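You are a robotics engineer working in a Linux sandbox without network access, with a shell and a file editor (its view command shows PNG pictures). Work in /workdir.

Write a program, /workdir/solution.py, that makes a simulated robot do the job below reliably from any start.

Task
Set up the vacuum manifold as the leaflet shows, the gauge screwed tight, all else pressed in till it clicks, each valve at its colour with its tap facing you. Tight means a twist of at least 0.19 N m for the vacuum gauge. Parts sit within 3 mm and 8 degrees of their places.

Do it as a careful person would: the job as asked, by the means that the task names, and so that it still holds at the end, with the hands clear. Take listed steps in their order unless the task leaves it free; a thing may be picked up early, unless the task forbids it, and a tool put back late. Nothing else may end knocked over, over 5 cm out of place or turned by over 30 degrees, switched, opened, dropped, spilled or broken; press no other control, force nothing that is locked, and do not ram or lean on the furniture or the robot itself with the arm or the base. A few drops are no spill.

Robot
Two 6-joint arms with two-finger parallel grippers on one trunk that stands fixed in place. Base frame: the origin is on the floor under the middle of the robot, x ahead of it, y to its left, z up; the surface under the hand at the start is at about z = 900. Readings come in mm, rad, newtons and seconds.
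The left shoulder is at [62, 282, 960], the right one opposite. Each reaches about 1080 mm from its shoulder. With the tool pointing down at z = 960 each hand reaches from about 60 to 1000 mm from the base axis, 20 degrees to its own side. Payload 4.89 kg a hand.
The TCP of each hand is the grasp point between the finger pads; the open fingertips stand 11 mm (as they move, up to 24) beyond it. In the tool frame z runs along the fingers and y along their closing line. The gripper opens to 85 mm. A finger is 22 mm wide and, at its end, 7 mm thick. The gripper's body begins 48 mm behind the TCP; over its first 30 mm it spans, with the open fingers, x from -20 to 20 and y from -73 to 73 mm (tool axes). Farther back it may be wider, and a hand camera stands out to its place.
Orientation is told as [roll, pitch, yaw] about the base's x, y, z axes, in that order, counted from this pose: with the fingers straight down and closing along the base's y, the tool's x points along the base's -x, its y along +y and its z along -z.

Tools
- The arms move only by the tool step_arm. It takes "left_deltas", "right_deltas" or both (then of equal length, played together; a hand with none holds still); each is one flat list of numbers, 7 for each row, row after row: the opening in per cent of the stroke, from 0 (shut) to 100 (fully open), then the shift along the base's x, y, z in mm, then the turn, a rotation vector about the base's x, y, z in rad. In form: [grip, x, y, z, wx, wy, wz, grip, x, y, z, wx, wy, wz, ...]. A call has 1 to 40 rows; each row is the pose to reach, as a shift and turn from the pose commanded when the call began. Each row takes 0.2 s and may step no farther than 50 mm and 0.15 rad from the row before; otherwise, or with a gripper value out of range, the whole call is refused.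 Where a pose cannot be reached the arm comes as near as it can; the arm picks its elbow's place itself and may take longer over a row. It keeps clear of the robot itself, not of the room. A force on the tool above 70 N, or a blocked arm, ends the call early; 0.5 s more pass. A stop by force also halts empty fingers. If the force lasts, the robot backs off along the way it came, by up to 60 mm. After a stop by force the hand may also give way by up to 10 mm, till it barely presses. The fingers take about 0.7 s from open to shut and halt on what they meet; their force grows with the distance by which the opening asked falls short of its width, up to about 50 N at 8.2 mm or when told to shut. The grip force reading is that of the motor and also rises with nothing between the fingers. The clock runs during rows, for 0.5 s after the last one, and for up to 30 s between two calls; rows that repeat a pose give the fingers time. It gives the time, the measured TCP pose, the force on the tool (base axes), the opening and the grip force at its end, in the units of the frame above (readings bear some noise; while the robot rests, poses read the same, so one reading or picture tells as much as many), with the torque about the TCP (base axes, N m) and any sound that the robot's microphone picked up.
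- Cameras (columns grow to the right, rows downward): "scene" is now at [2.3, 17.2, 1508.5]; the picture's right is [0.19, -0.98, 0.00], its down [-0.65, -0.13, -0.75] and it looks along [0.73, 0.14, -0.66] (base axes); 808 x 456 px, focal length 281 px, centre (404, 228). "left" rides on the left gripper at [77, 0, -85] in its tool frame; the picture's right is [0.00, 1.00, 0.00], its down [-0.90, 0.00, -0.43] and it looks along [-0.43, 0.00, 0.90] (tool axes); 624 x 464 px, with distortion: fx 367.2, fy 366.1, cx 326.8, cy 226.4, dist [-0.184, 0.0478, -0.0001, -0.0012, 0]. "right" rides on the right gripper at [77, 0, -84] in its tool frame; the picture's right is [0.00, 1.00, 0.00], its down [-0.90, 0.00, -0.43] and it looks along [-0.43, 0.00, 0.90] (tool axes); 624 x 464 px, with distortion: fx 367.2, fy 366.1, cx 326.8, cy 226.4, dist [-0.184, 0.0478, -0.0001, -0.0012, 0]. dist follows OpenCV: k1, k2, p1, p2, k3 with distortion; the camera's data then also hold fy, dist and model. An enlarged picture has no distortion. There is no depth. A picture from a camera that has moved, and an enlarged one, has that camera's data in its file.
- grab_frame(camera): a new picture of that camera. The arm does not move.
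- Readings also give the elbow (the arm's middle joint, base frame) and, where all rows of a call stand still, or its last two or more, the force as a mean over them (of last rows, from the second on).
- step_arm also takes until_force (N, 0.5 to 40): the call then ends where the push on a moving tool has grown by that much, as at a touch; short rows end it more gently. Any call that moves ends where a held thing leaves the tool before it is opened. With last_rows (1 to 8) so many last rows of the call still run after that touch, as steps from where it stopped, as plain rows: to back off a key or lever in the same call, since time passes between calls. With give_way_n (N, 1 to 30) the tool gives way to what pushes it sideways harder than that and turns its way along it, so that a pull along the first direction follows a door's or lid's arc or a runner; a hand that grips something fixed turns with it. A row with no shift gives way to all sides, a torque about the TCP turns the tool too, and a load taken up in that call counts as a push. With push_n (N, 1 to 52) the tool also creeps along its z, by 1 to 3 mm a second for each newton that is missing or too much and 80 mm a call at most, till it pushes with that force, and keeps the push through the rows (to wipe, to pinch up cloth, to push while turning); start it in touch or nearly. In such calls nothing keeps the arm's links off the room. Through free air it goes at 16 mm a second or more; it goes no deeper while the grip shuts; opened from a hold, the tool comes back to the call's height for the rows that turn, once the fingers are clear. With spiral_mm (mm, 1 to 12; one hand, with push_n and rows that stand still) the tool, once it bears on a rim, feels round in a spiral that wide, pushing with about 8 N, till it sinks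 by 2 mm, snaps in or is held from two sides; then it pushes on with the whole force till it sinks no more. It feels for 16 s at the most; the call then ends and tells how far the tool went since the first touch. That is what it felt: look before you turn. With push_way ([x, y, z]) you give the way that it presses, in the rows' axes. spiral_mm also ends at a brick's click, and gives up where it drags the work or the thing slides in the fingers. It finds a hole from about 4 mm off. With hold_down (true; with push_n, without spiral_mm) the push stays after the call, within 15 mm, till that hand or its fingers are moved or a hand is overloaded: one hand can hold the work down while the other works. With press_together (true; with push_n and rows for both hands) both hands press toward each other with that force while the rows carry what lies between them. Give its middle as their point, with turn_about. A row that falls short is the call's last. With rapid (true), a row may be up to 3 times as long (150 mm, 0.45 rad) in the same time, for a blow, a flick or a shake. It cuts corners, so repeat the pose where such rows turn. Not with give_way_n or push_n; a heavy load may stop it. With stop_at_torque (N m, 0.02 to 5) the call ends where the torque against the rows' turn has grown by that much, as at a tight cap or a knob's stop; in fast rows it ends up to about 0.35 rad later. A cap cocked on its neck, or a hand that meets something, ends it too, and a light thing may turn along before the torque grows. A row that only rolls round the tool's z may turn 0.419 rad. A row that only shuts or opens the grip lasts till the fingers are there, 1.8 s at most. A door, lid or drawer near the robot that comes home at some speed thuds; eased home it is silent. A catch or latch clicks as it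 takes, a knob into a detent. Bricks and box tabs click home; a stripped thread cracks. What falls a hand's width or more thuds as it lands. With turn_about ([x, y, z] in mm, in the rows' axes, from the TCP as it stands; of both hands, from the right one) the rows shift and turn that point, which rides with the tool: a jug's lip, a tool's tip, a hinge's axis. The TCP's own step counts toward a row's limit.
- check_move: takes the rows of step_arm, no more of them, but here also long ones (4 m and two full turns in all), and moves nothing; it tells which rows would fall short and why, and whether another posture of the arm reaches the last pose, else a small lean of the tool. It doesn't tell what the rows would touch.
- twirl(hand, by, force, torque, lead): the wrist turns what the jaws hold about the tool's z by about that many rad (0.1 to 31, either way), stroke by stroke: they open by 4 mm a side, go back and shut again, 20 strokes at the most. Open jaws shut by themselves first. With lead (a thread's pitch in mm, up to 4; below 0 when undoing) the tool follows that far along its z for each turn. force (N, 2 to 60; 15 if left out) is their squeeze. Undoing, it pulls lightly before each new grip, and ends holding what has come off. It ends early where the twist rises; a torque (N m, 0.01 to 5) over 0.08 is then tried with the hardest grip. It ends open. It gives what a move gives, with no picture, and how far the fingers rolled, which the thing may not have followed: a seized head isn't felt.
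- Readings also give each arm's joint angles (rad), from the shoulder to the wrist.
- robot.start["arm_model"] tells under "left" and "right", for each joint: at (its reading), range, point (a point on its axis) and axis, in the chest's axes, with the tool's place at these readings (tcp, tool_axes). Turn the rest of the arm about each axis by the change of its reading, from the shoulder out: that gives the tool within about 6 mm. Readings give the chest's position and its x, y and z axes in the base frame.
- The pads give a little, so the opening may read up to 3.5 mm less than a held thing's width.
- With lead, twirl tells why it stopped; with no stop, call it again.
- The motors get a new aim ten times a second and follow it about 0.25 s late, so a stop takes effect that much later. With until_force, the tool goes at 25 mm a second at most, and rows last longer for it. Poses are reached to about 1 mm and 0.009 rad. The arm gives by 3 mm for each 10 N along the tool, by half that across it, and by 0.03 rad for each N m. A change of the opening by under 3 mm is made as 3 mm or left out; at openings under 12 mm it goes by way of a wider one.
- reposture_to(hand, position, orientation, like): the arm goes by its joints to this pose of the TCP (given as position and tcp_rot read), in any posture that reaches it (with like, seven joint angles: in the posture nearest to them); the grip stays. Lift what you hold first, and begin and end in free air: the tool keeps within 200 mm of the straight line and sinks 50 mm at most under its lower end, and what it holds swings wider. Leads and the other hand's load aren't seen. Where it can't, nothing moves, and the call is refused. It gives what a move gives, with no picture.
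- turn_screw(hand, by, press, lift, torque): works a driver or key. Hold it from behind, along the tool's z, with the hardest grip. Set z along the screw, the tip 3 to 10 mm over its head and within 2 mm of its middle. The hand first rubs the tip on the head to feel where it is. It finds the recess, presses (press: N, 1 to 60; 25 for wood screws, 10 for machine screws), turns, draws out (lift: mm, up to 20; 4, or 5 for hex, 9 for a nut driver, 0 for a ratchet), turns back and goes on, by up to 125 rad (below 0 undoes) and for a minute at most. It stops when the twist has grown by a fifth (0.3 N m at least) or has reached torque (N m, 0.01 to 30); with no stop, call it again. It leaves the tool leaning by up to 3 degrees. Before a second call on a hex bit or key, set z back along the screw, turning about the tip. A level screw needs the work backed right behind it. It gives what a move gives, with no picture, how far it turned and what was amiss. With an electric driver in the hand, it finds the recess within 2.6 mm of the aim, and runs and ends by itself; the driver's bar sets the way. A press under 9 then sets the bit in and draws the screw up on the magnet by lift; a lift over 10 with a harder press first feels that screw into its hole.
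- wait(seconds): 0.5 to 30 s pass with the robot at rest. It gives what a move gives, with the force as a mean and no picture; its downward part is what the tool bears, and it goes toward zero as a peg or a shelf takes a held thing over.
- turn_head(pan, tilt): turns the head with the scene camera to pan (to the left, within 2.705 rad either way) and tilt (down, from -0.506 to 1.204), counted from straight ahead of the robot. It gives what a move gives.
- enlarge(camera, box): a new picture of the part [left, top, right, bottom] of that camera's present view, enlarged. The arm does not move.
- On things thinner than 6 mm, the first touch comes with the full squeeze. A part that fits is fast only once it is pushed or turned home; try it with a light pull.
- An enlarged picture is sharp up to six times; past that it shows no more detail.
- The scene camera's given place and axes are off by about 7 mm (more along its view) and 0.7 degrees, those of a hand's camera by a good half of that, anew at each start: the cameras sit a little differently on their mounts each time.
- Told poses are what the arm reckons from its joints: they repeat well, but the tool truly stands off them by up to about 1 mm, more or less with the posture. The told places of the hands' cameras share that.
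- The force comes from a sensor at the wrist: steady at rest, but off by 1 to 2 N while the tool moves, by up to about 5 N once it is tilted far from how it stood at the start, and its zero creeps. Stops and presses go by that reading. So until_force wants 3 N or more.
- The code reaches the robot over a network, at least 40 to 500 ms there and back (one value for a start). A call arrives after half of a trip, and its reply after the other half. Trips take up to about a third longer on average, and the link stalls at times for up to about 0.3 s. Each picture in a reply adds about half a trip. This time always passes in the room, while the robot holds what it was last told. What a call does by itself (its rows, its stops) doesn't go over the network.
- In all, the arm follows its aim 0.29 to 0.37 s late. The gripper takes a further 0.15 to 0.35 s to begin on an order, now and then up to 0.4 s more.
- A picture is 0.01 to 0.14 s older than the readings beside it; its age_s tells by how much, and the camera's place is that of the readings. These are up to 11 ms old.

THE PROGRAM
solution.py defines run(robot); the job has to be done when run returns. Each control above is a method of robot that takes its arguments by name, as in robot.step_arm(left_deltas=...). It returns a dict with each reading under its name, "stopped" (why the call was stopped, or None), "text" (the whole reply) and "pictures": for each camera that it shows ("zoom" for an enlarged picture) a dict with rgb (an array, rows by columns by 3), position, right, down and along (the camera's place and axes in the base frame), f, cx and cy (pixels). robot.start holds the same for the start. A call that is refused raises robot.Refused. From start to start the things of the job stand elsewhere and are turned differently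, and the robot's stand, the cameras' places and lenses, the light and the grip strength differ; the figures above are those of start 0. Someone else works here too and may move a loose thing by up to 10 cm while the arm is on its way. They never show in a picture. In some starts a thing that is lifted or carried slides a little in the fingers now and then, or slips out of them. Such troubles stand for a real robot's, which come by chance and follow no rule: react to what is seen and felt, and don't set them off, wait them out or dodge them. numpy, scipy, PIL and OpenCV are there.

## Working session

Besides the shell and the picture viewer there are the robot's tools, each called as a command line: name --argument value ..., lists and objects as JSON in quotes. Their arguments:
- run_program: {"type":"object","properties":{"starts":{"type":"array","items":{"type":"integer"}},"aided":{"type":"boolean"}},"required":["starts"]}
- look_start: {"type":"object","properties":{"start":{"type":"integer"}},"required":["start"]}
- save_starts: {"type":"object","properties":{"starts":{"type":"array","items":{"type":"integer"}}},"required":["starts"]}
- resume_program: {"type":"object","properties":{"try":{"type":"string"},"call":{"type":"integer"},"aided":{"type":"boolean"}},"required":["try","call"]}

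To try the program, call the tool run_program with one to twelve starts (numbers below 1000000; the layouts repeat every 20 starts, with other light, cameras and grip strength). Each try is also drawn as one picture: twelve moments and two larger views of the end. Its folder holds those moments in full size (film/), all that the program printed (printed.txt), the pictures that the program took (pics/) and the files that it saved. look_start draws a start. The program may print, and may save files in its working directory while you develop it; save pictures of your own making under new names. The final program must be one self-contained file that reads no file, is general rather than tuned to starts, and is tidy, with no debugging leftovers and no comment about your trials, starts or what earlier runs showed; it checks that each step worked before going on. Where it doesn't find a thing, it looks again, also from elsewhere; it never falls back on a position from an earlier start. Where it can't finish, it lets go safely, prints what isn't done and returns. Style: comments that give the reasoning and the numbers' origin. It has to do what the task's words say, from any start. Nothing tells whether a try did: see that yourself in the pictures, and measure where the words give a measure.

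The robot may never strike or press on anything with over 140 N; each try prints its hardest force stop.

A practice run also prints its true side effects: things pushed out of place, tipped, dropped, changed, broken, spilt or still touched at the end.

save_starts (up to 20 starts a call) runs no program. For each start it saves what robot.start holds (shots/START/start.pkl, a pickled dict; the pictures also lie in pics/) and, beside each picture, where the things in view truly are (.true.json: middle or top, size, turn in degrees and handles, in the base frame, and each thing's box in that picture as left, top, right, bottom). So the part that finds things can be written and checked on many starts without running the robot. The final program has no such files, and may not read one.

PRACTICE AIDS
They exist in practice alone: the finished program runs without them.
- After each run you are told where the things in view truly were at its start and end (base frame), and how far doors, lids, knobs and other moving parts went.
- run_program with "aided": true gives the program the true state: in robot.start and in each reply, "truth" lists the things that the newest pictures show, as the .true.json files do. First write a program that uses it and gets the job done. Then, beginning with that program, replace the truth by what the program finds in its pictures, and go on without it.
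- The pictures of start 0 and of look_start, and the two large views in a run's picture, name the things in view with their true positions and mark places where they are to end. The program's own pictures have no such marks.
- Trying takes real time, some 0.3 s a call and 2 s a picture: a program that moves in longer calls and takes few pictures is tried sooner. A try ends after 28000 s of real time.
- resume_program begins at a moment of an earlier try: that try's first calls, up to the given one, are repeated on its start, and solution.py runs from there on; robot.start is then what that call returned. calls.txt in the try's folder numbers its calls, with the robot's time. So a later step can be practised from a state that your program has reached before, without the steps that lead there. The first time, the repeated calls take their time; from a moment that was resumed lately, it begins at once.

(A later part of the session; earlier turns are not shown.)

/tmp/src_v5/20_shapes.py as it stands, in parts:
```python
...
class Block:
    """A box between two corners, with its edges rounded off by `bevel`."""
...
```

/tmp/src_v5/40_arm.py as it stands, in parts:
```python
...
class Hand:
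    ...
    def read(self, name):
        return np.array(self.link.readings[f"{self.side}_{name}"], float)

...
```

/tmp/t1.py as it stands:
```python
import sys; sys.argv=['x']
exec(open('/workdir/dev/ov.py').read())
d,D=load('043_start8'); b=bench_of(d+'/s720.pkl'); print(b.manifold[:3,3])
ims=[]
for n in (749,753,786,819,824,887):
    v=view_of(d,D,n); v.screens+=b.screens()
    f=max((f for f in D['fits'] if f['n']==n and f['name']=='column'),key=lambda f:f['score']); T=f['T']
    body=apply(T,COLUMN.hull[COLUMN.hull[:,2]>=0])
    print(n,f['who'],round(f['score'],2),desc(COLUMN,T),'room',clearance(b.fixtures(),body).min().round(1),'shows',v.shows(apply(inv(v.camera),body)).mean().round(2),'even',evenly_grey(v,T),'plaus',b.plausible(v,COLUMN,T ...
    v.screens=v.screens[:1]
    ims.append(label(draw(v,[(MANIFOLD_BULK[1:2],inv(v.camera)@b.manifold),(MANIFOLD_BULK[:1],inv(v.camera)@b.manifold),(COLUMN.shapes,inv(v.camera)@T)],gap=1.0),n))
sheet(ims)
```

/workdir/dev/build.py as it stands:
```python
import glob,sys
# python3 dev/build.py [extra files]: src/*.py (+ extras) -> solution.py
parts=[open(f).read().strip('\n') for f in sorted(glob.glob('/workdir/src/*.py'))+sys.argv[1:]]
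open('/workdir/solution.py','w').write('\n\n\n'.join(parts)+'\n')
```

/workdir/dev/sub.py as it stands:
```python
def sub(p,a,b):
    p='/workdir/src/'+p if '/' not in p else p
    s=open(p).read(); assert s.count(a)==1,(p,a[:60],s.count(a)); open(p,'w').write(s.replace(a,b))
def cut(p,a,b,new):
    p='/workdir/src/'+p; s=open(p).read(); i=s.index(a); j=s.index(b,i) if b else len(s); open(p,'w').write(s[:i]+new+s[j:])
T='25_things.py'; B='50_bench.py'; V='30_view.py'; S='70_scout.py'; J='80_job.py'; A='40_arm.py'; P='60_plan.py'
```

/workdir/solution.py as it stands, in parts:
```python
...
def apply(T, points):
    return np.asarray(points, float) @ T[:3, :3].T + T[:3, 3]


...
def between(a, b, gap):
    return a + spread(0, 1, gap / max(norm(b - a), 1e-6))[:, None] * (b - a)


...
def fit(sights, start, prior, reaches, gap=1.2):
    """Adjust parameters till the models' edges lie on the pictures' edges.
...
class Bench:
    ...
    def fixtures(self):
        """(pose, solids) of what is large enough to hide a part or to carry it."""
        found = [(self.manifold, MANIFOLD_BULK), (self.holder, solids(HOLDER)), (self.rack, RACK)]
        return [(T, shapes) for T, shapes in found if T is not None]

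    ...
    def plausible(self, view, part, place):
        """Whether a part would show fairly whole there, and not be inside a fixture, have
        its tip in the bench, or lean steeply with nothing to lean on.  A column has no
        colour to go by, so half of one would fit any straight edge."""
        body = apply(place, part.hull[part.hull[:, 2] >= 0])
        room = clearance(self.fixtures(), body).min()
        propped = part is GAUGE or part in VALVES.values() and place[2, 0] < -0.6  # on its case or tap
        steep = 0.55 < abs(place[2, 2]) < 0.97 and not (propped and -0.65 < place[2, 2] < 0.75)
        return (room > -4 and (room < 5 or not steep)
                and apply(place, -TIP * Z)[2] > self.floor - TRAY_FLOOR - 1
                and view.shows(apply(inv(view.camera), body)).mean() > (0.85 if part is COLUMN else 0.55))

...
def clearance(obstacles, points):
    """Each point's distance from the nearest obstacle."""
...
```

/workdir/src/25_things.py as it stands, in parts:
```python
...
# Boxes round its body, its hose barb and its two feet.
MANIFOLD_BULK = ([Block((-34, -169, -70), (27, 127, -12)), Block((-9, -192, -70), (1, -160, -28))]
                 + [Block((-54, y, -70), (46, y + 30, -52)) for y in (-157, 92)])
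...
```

View /workdir/v/a.png

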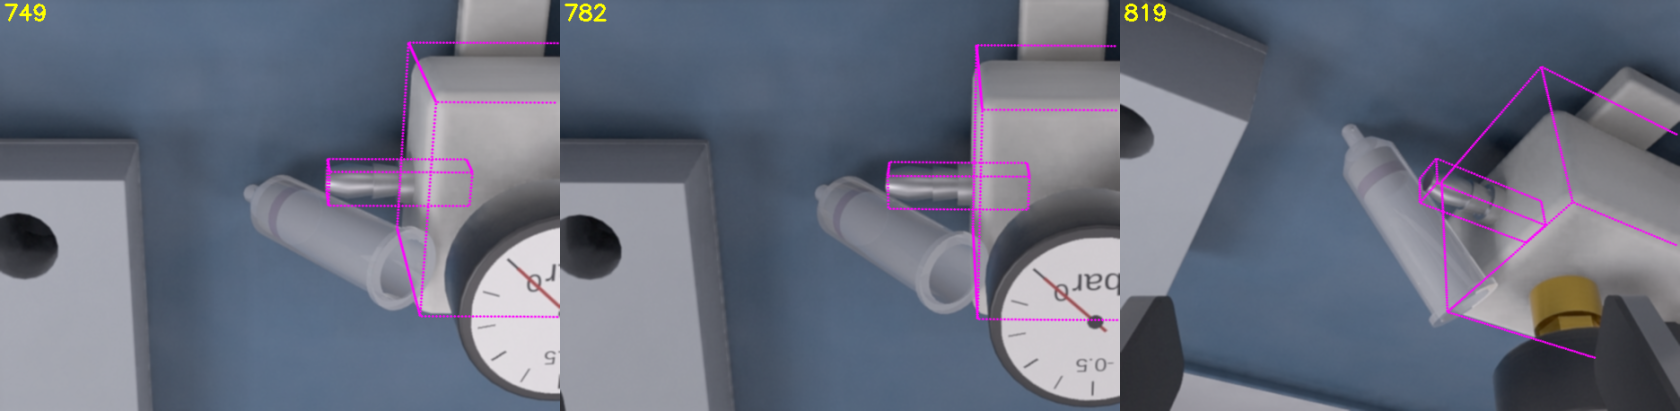

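```bash
cd /workdir && cat > /tmp/e14.py <<'EOF'
exec(open('/workdir/dev/sub.py').read())
sub(T,'''[Block((-34, -169, -70), (27, 127, -12)), Block((-9, -192, -70), (1, -160, -28))]''','''[Block((-34, -175, -70), (27, 126, -12)), Block((-9, -199, -39), (1, -160, -28))]''')
EOF
python3 /tmp/e14.py; python3 /tmp/t1.py; cat src/10_geom.py src/40_arm.py
```

```text
[761.13 144.92 963.27]
749 settle 0.43 col[769 -56 933]t38h90 room 3.5 shows 1.0 even True plaus True tip [768.72 -76.93 905.6 ]
753 settle 0.55 col[769 -56 933]t36h92 room 5.0 shows 1.0 even True plaus False tip [769.17 -75.97 905.27]
786 settle 0.58 col[769 -56 933]t36h92 room 5.0 shows 0.93 even True plaus False tip [769.27 -75.95 905.34]
819 settle 0.52 col[771 -54 932]t42h83 room 0.5 shows 1.0 even True plaus True tip [767.87 -76.9  906.09]
824 settle 0.41 col[769 -53 931]t42h91 room -0.1 shows 1.0 even True plaus True tip [769.33 -76.62 906.03]
887 settle 0.43 col[769 -53 930]t46h89 room -3.8 shows 0.93 even True plaus True tip [768.98 -78.29 906.14]
import collections
import contextlib
import functools
import itertools
import math
import re

import cv2
import numpy as np
from scipy.spatial.transform import Rotation

# ---------------------------------------------------------------------------
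# Geometry.  A pose is a 4 x 4 matrix; lengths are mm, angles rad.
# ---------------------------------------------------------------------------
X, Y, Z = np.eye(3)
DOWN = np.diag([-1.0, 1.0, -1.0])  # the tool's axes at roll = pitch = yaw = 0


def vec(*values):
    return np.array(values, float)


def norm(v):
    return np.linalg.norm(v, axis=-1)


def unit(v):
    return v / np.maximum(norm(v), 1e-9)[..., None]


def rot(v):
    """Rotation matrix of a rotation vector."""
    return cv2.Rodrigues(np.array(v, float))[0]


def rotvec(R):
    return Rotation.from_matrix(R).as_rotvec()


def angle(a, b):
    return math.acos(np.clip(unit(a) @ unit(b), -1.0, 1.0))


def wrap(a):
    return (a + math.pi) % (2 * math.pi) - math.pi


def heading(v):
    return math.atan2(v[1], v[0])


def pose(R=np.eye(3), p=(0, 0, 0)):
    T = np.eye(4)
    T[:3, :3], T[:3, 3] = R, p
    return T


def shift(*p):
    return pose(p=np.ravel(p))


def turn(v):
    return pose(rot(v))


def inv(T):
    return pose(T[:3, :3].T, -T[:3, :3].T @ T[:3, 3])


def apply(T, points):
    return np.asarray(points, float) @ T[:3, :3].T + T[:3, 3]


def step6(x):
    """The small pose change with shift x[:3] and rotation vector x[3:6]."""
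    return pose(rot(x[3:6]), x[:3])


def nudged(T, x):
    """T shifted by x[:3] and turned by x[3:6] about its own origin, in the outer axes."""
    return pose(rot(x[3:6]) @ T[:3, :3], T[:3, 3] + x[:3])


def axes_from(z, x):
    """Axes with this z, and x as near to the given one as it can be."""
    z = unit(z)
    x = unit(x - z * (x @ z))
    return np.stack([x, np.cross(z, x), z], 1)


def spread(a, b, gap):
    """Evenly spaced values inside a..b, about `gap` apart."""
    n = max(1, round(abs(b - a) / gap))
    return a + (b - a) * (np.arange(n) + 0.5) / n


def grid(reach, gap):
    """Shifts `gap` apart, up to `reach` (one value for each axis) either way."""
    steps = [gap * np.arange(-round(r / gap), round(r / gap) + 1) for r in reach]
    return np.stack(np.meshgrid(*steps), -1).reshape(-1, 3)
# ---------------------------------------------------------------------------
# The arms: reach, motion, fingers and cameras.
# ---------------------------------------------------------------------------
STROKE = 85.3
# The hand camera as it is meant to sit; Hand.mount holds how it really sits.
MOUNT = pose(axes_from(vec(-0.43, 0, 0.903), Y), (77, 0, -84.3))
TOUCH = 4.0  # N: just above the noise of a moving tool
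BENCH_HEIGHT = 900  # as the robot's description has it, till the manifold is measured


class Trouble(Exception):
    """A step didn't work; the caller may look again and retry."""


class Link:
    """The robot's controls, with the newest readings kept."""

    def __init__(self, robot):
        self.robot, self.start, self.readings = robot, robot.start, dict(robot.start)
        self.clicked = False  # whether the microphone has picked up a push fit going home

    def call(self, name, **arguments):
        try:
            reply = getattr(self.robot, name)(**arguments)
        except self.robot.Refused as reason:
            raise Trouble(f"{name} was refused: {reason}")
        self.readings.update(reply)
        self.clicked |= bool(re.search("heard:.*(snap|click)", reply["text"]))
        return reply


class Chain:
    """One arm's kinematics, from the model that the robot gives."""

    def __init__(self, start, side):
        model = start["arm_model"][side]
        self.used = [i for i, (low, high) in enumerate(model["range"]) if high > low]
        chest = pose(np.array(start["chest axes"], float).T, start["chest position"])
        self.home = np.array(model["at"])[self.used]
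        self.range = np.array(model["range"])[self.used]
        self.points = apply(chest, np.array(model["point"])[self.used])
        self.axes = unit(np.array(model["axis"])[self.used] @ chest[:3, :3].T)
        self.tool = chest @ pose(np.array(model["tool_axes"]).T, model["tcp"])
        self.roll_sense = np.sign(self.axes[5] @ self.tool[:3, 2])

    def forward(self, joints):
        """The tool's pose, and each joint's point and axis."""
        T, points, axes = np.eye(4), [], []
        for point, axis, change in zip(self.points, self.axes, joints - self.home):
            points.append(apply(T, point))
            axes.append(T[:3, :3] @ axis)
            R = rot(axis * change)
            T = T @ pose(R, point - R @ point)
        return T @ self.tool, np.array(points), np.array(axes)

    def solve(self, goal):
        """Joint angles for a pose, in the posture of the start, or None.  The last
        joint only rolls the tool, so five joints place and aim it first."""
        joints = self.home.copy()
        for _ in range(40):
            T, points, axes = self.forward(joints)
            # 200 mm per rad weighs the aim like the position: it is the hand's length.
            error = np.r_[goal[:3, 3] - T[:3, 3], 200 * (goal[:3, 2] - T[:3, 2])]
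            if norm(error) < 0.5:
                roll = heading(T[:3, :3].T @ goal[:3, 0])
                joints[5] = wrap(joints[5] + self.roll_sense * roll)
                return joints
            J = np.c_[np.cross(axes, T[:3, 3] - points), 200 * np.cross(axes, T[:3, 2])][:5].T
            change = np.linalg.solve(J.T @ J + 25 * np.eye(5), J.T @ error)
            joints[:5] += change * min(1, 0.4 / np.abs(change).max())
        return None

    def outward(self, point):
        """The level direction from the arm's foot to a point."""
        return unit((point - self.points[0]) * (1, 1, 0))

    def reaches(self, goal):
        """Whether a pose is reached with room to spare: the model is good to 6 mm,
        which an elbow bent by 0.3 rad covers, and a wrist near straight would flip."""
        joints = self.solve(goal)
        return (joints is not None and joints[2] > 0.3 and math.sin(joints[4]) > 0.35
                and np.all(np.abs(joints - self.range.mean(1)) < np.ptp(self.range, axis=1) / 2 - 0.1))


class Hand:
    def __init__(self, link, side):
        self.link, self.side = link, side
        self.chain = Chain(link.start, side)
        # It waits in front of its own shoulder, higher than anything on the bench.  The box
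        # holds the other arm as that waits: hand, wrist and forearm.
        outside = 1 if side == "left" else -1
        self.parking = upright(vec(390, 470 * outside, BENCH_HEIGHT + 310))
        self.other_arm = (shift(390, -470 * outside, BENCH_HEIGHT + 310),
                          [Block((-550, 80 * outside, -25), (45, -160 * outside, 320))])
        self.lens = link.start["pictures"][side]
        self.mount, self.white = MOUNT, bench_white(self.lens["rgb"])
        self.aim = self.tool  # the pose last commanded: rows count from it
        self.opening, self.pad_sights = STROKE, []
        self.part = self.grasp = None  # what it holds, and that part's pose in the tool's frame

    def read(self, name):
        return np.array(self.link.readings[f"{self.side}_{name}"], float)

    @property
    def tool(self):
        return pose(Rotation.from_euler("xyz", self.read("tcp_rot")).as_matrix() @ DOWN,
                    self.read("position"))

    @property
    def width(self):
        return float(self.read("gripper_width"))

    @property
    def empty(self):
        """Fingers that get within 1.5 mm of the opening asked hold nothing."""
        return self.width < self.opening + 1.5

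    def rows(self, poses):
        """These poses as step_arm takes them."""
        grip, rows = np.clip(100 * self.opening / STROKE, 0, 100), []
        for T in poses:
            rows += [grip, *(T[:3, 3] - self.aim[:3, 3]), *rotvec(T[:3, :3] @ self.aim[:3, :3].T)]
        return {f"{self.side}_deltas": [float(value) for value in rows]}

    def play(self, poses, **options):
        """One call of step_arm through these poses."""
        reply = self.link.call("step_arm", **self.rows(poses), **options)
        self.aim = self.tool if reply["stopped"] else poses[-1]
        return reply

    def can_follow(self, poses):
        """Ask the robot, which knows its own body better than the model does.  The last joint
        is kept as it is for this, so that no row turns by over half a circle."""
        asked, now = [], self.read("joint angles")[self.chain.used[5]]
        for T in poses[::-math.ceil(len(poses) / 40)][::-1]:  # 40 rows at most
            joints = self.chain.solve(T)
            asked.append(T if joints is None else T @ turn(self.chain.roll_sense * (now - joints[5]) * Z))
        return "fall short" not in self.link.call("check_move", **self.rows(asked))["text"]

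    def path(self, stops, stride):
        """Poses along straight ways through these stops.  The tool rolls the way
        round that keeps the last joint inside its range."""
        poses = []
        for start, goal in zip([self.aim, *stops], stops):
            swing = unit(np.cross(start[:3, 2], goal[:3, 2])) * angle(start[:3, 2], goal[:3, 2])
            roll = heading((rot(swing) @ start[:3, :3]).T @ goal[:3, 0])
            first, last = self.chain.solve(start), self.chain.solve(goal)
            if first is not None and last is not None:
                needed = self.chain.roll_sense * (last[5] - first[5])
                roll += 2 * math.pi * round((needed - roll) / (2 * math.pi))
            way = goal[:3, 3] - start[:3, 3]
            count = math.ceil(max(norm(way) / stride, math.hypot(norm(swing), roll) / 0.135) - 1e-6)
            poses += [pose(rot(t * swing) @ start[:3, :3] @ rot(t * roll * Z), start[:3, 3] + t * way)
                      for t in (np.arange(count) + 1) / max(count, 1)]
        return poses

    def move(self, *stops, stride=40.0):
        """Go through free air; `stride` is mm per row of 0.2 s."""
        poses = self.path(stops, stride) + [stops[-1]] * 2
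        for first in range(0, len(poses), 22):  # 22 rows stay under half a turn
            reply = self.play(poses[first:first + 22])
            if reply["stopped"]:
                raise Trouble(f"the {self.side} arm was stopped: {reply['stopped']}")
        if norm(self.tool[:3, 3] - stops[-1][:3, 3]) > 5:
            self.aim = self.tool
            raise Trouble(f"the {self.side} arm fell short of its goal")

    def feel(self, goal, force=TOUCH, stride=2.0):
        """Go slowly, and stop at a touch.  Tells whether there was one."""
        poses = self.path([goal], max(stride, norm(goal[:3, 3] - self.aim[:3, 3]) / 36))
        return bool(self.play(poses + [goal], until_force=force)["stopped"])

    def approach(self, goal):
        """Go down among things, any of which may have been moved since it was seen."""
        start = self.aim
        if self.feel(goal, 6.0, 5.0):
            self.back_off(start)
            raise Trouble(f"the {self.side} hand met something on its way")

    def back_off(self, *stops):
        """After a touch.  Empty fingers first open a little, as they may have wedged
        something between them, and would carry it off."""
        if not self.part:
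            self.grip(self.opening + 6)
        self.move(*stops, stride=10)

    def grip(self, opening):
        self.opening = min(opening, STROKE)
        self.play([self.aim] * 2)

    def clasp(self, width):
        """Shut on a thing of about this width with the lightest squeeze, some 20 N.  The steps
        are just over the 3 mm that are the least the fingers make."""
        for opening in [*np.arange(width - 3, 9, -3.2), 0]:
            self.grip(opening)
            if not self.empty:
                return

    def look(self, at=None, span=None):
        """A picture from the hand's camera, whole or `span` mm wide about a point."""
        height, width = self.lens["rgb"].shape[:2]
        box = vec(0, 0, width, height)
        if at is not None:
            point = apply(inv(self.tool @ self.mount), at)
            flat = point[:2] / max(point[2], 30)
            pixel = (vec(self.lens["cx"], self.lens["cy"])
                     + self.lens["f"] * flat * (1 + self.lens["dist"][0] * min(flat @ flat, 0.6)))
            # Past six times there is no more detail.
            half = box[2:] / 2 * np.clip(self.lens["f"] * span / max(point[2], 30) / width, 1 / 6, 1)
            pixel = np.clip(pixel, half, box[2:] - half)
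            box = np.r_[pixel - half, pixel + half]
        reply = self.link.call("enlarge", camera=self.side, box=box.tolist())
        view = View(reply["pictures"]["zoom"], self.tool @ self.mount, self.white)
        # The pads look a little thicker than they read; their edges mustn't count as a part's.
        view.tool, view.screens = self.tool, [(self.tool, fingers(max(self.width - 1.2, 0)))]
        return view

    def see_pads(self):
        """Find roughly how the camera really sits from the pads, whose place is known.
        A wide and a narrow opening together fix its distance as well as its direction."""
        self.pad_sights = []
        for opening in (14, 60):
            self.grip(opening)
            view = self.look(apply(self.tool, (0, 0, 5)), opening + 60)
            view.camera, view.screens = self.mount, []
            self.pad_sights.append((view, pads(self.width)))
        _, offset = search(*self.pad_sights[1], [np.eye(4)], grid((10, 10, 14), 0.8), 0.8)[0]
        self.mount = inv(offset) @ self.mount
        self.calibrate([], np.eye(4))

    def calibrate(self, views, manifold):
        """Fit the camera's mount to the pads and to views of the manifold: seen from
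        near and far, that fixes the camera's aim, which the pads alone leave open by
        half a degree.  Gives the worst agreement and the manifold's pose."""
        def mount(x):
            return self.mount @ step6(x)

        sights = [(view, shapes, lambda x: inv(mount(x))) for view, shapes in self.pad_sights]
        sights += [(view, MANIFOLD, lambda x, T=view.tool: inv(T @ mount(x)) @ nudged(manifold, x[6:]))
                   for view in views]
        slack = np.r_[3, 3, 3, 0.006, 0.006, 0.006, on_surface(5, 0.02, 5)]
        x, scores = fit(sights, np.zeros(12), lambda x: x / slack, (3, 2, 1.5, 1, 0.7, 0.5, 0.4, 0.4)[
            0 if views else 2:], gap=0.8)
        self.mount = mount(x)
        return min(scores), nudged(manifold, x[6:])


def upright(point, yaw=0.0):
    """Tool pose with the fingers straight down; at yaw 0 the camera is on the robot's side."""
    return pose(rot(yaw * Z) @ DOWN, point)
```

```bash
cd /workdir && cat src/20_shapes.py
```

```text
# ---------------------------------------------------------------------------
# Shapes.  Each gives the edges that it shows to an eye (points and their
# tangents), and tells which lines of sight it blocks.  Those with a colour
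# also have a `core`: points at which a picture should show that colour.
# ---------------------------------------------------------------------------
SKIN = 0.2  # solids are shrunk by this, so that they don't hide their own edges


def slab(start, way, low, high):
    """Interval of t in which start + t * way lies between low and high."""
    way = np.where(np.abs(way) < 1e-9, 1e-9, way)
    a, b = (low - start) / way, (high - start) / way
    return np.minimum(a, b), np.maximum(a, b)


def between(a, b, gap):
    return a + spread(0, 1, gap / max(norm(b - a), 1e-6))[:, None] * (b - a)


class Line:
    """A straight edge."""
    colour = None

    def __init__(self, a, b):
        self.a, self.b = vec(*a), vec(*b)

    def edges(self, eye, gap):
        points = between(self.a, self.b, gap)
        return points, np.tile(unit(self.b - self.a), (len(points), 1))


class Ring(Line):
    """A circle on a face: a hole's rim or a printed dot."""

    def __init__(self, centre, radius, colour=None, axis=Z):
        self.centre, self.radius, self.colour = vec(*centre), radius, colour
        self.u, self.v = np.roll(axis, 1), np.roll(axis, 2)
        self.core = self.centre + 0.6 * radius * np.array([self.u, self.v, -self.u, -self.v])

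    def edges(self, eye, gap):
        a = spread(0, 2 * math.pi, min(gap / self.radius, 0.5))[:, None]
        out = np.cos(a) * self.u + np.sin(a) * self.v
        return self.centre + self.radius * out, np.cos(a) * self.v - np.sin(a) * self.u


class Patch(Line):
    """Points of a surface that has a colour and no edges."""

    def __init__(self, points, colour):
        self.core, self.colour = np.array(points, float), colour

    def edges(self, eye, gap):
        return join([])


class Rod:
    """A cylinder or cone from `low` to `high` along an axis through `at`.  `rims` are
    the ends that show an edge; `clear` is how deep one can see into its side."""

    def __init__(self, low, high, radius, top_radius=None, colour=None, axis=Z, at=(0, 0, 0),
                 rims=(0, 1), clear=SKIN):
        self.low, self.high, self.axis, self.at, self.clear = low, high, axis, vec(*at), clear
        self.radii, self.colour = (radius, top_radius or radius), colour
        self.ends = [Ring(self.at + h * axis, r, axis=axis) for h, r in zip((low, high), self.radii)]
        self.rims = [self.ends[i] for i in rims]
        # Off the axis, as a highlight may run along the middle.
        self.core = np.concatenate([between(a, b, 4) for a, b in zip(*(end.core for end in self.ends))])

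    def edges(self, eye, gap):
        found = [ring.edges(eye, gap) for ring in self.rims]
        (r0, r1), length = self.radii, self.high - self.low
        height = (eye - self.at) @ self.axis
        out = eye - self.at - height * self.axis
        # The outline runs where the line of sight grazes the side.
        cos = (r0 + (r1 - r0) * (height - self.low) / length) / max(norm(out), 1e-6)
        if abs(cos) < 0.9:
            out = unit(out)
            across = math.sqrt(1 - cos * cos) * np.cross(self.axis, out)
            for side in (cos * out + across, cos * out - across):
                found.append(Line(self.ends[0].centre + r0 * side,
                                  self.ends[1].centre + r1 * side).edges(eye, gap))
        return join(found)

    def blocks(self, points, eye):
        start, way = points - self.at, eye - points
        h, dh = start @ self.axis, way @ self.axis
        t0, t1 = slab(h, dh, self.low + SKIN, self.high - SKIN)
        a = np.maximum((way * way).sum(1) - dh * dh, 1e-9)
        b = (start * way).sum(1) - h * dh
        c = (start * start).sum(1) - h * h - (min(self.radii) - self.clear) ** 2
        root = np.sqrt(np.maximum(b * b - a * c, 0))
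        return np.maximum(np.maximum(t0, (-b - root) / a), 0) < np.minimum(t1, (-b + root) / a)

    def hull(self, gap):
        return np.concatenate([ring.edges(None, gap)[0] for ring in self.ends])

    def distance(self, points):
        h = (points - self.at) @ self.axis
        out = np.stack([norm(points - self.at - h[..., None] * self.axis) - max(self.radii),
                        np.maximum(self.low - h, h - self.high)], -1)
        return norm(np.maximum(out, 0)) + np.minimum(out.max(-1), 0)


class Block:
    """A box between two corners, with its edges rounded off by `bevel`."""

    def __init__(self, low, high, bevel=0.0, colour=None):
        self.low, self.high = np.minimum(low, high) * 1.0, np.maximum(low, high) * 1.0
        self.bevel, self.colour = bevel, colour
        inset = (self.high - self.low).min() / 2
        self.core = between(self.low + inset, self.high - inset, 0.9 * inset)

    def edges(self, eye, gap):
        found = []
        low, high = self.low + self.bevel, self.high - self.bevel
        for k, si, sj in itertools.product(range(3), (-1, 1), (-1, 1)):
            i, j = (k + 1) % 3, (k + 2) % 3
            a = low.copy()
            a[i], a[j] = high[i] if si > 0 else low[i], high[j] if sj > 0 else low[j]
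            facing_i, facing_j = si * (eye[i] - a[i]), sj * (eye[j] - a[j])
            if facing_i * facing_j < 0:  # on the outline: graze the rounding
                graze = self.bevel / math.hypot(facing_i, facing_j)
                a[i] += si * graze * abs(facing_j)
                a[j] += sj * graze * abs(facing_i)
            elif self.bevel or facing_i < 0:  # a rounded crease is too soft to place
                continue
            b = a.copy()
            b[k] = high[k]
            found.append(Line(a, b).edges(eye, gap))
        return join(found)

    def blocks(self, points, eye):
        inset = SKIN + 0.3 * self.bevel
        t0, t1 = slab(points, eye - points, self.low + inset, self.high - inset)
        return np.maximum(t0.max(1), 0) < np.minimum(t1.min(1), 1)

    def hull(self, gap):
        corners = np.array(list(itertools.product(*zip(self.low, self.high))))
        return np.concatenate([corners] + [between(a, b, gap) for a, b in
                                           itertools.combinations(corners, 2) if (a != b).sum() == 1])

    def distance(self, points):
        out = np.maximum(self.low - points, points - self.high)
        return norm(np.maximum(out, 0)) + np.minimum(out.max(-1), 0)


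def join(pieces):
    pieces = pieces or [(np.zeros((0, 3)), np.zeros((0, 3)))]
    return tuple(np.concatenate(column) for column in zip(*pieces))


def solids(shapes):
    return [shape for shape in shapes if not isinstance(shape, Line)]


def hull(shapes, gap):
    """Points along the edges of these shapes."""
    return np.concatenate([shape.hull(gap) for shape in solids(shapes)])


def hidden(shapes, points, eye):
    covered = np.zeros(len(points), bool)
    for shape in solids(shapes):
        covered |= shape.blocks(points, eye)
    return covered


def outline(shapes, eye, gap):
    """The edges of these shapes that an eye (in their frame) can see."""
    points, tangents = join([shape.edges(eye, gap) for shape in shapes])
    seen = ~hidden(shapes, points, eye)
    return points[seen], tangents[seen]


def patches(shapes, eye):
    """For each colour, the points at which an eye should see it."""
    found = {}
    for colour in dict.fromkeys(shape.colour for shape in shapes if shape.colour):
        points = np.concatenate([shape.core for shape in shapes if shape.colour == colour])
        found[colour] = points[~hidden([s for s in shapes if s.colour != colour], points, eye)]
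    return found
```

```bash
cd /workdir && cat > /tmp/e15.py <<'EOF'
exec(open('/workdir/dev/sub.py').read())
sub(B,'''        room = clearance(self.fixtures(), body).min()
''','''        room = clearance(self.fixtures(), body).min()
        spine = apply(place, between(0 * Z, part.length * Z, 3))
        backed = min(room, clearance(self.fixtures(), spine).min() - part.width / 2) < 5
''')
sub(B,'''(room > -4 and (room < 5 or not steep)''','''(room > -4 and (backed or not steep)''')
sub(A,'''        x, scores = fit(sights, np.zeros(12), lambda x: x / slack, (3, 2, 1.5, 1, 0.7, 0.5, 0.4, 0.4)[
            0 if views else 2:], gap=0.8)
''','''        reaches = (3, 2) * bool(views) + (1.5, 1, 0.7, 0.5, 0.4, 0.4)
        x, scores = fit(sights, np.zeros(12), lambda x: x / slack, reaches, gap=0.8)
''')
EOF
python3 /tmp/e15.py; python3 /tmp/t1.py; python3 dev/build.py && python3 dev/lint.py && cp solution.py dev/final_v2.py && grep -n "open(\|pickle\|truth\|print(" solution.py
```

```text
[761.13 144.92 963.27]
749 settle 0.43 col[769 -56 933]t38h90 room 3.5 shows 1.0 even True plaus True tip [768.72 -76.93 905.6 ]
753 settle 0.55 col[769 -56 933]t36h92 room 5.0 shows 1.0 even True plaus True tip [769.17 -75.97 905.27]
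786 settle 0.58 col[769 -56 933]t36h92 room 5.0 shows 0.93 even True plaus True tip [769.27 -75.95 905.34]
819 settle 0.52 col[771 -54 932]t42h83 room 0.5 shows 1.0 even True plaus True tip [767.87 -76.9  906.09]
824 settle 0.41 col[769 -53 931]t42h91 room -0.1 shows 1.0 even True plaus True tip [769.33 -76.62 906.03]
887 settle 0.43 col[769 -53 930]t46h89 room -3.8 shows 0.93 even True plaus True tip [768.98 -78.29 906.14]
unused def run
unused arg edges eye
unused arg edges eye
unused arg edges eye
unused arg edges gap
max line 110 lines 2186 triple blank 0
2141:            print(f"Not done: {name} still sits wrong, and more force would only do harm.")
2173:            print(f"With {name}: {trouble}.")
2185:        print(f"Stopped, as {trouble}.  Not done: {', '.join(missing)}.")
```

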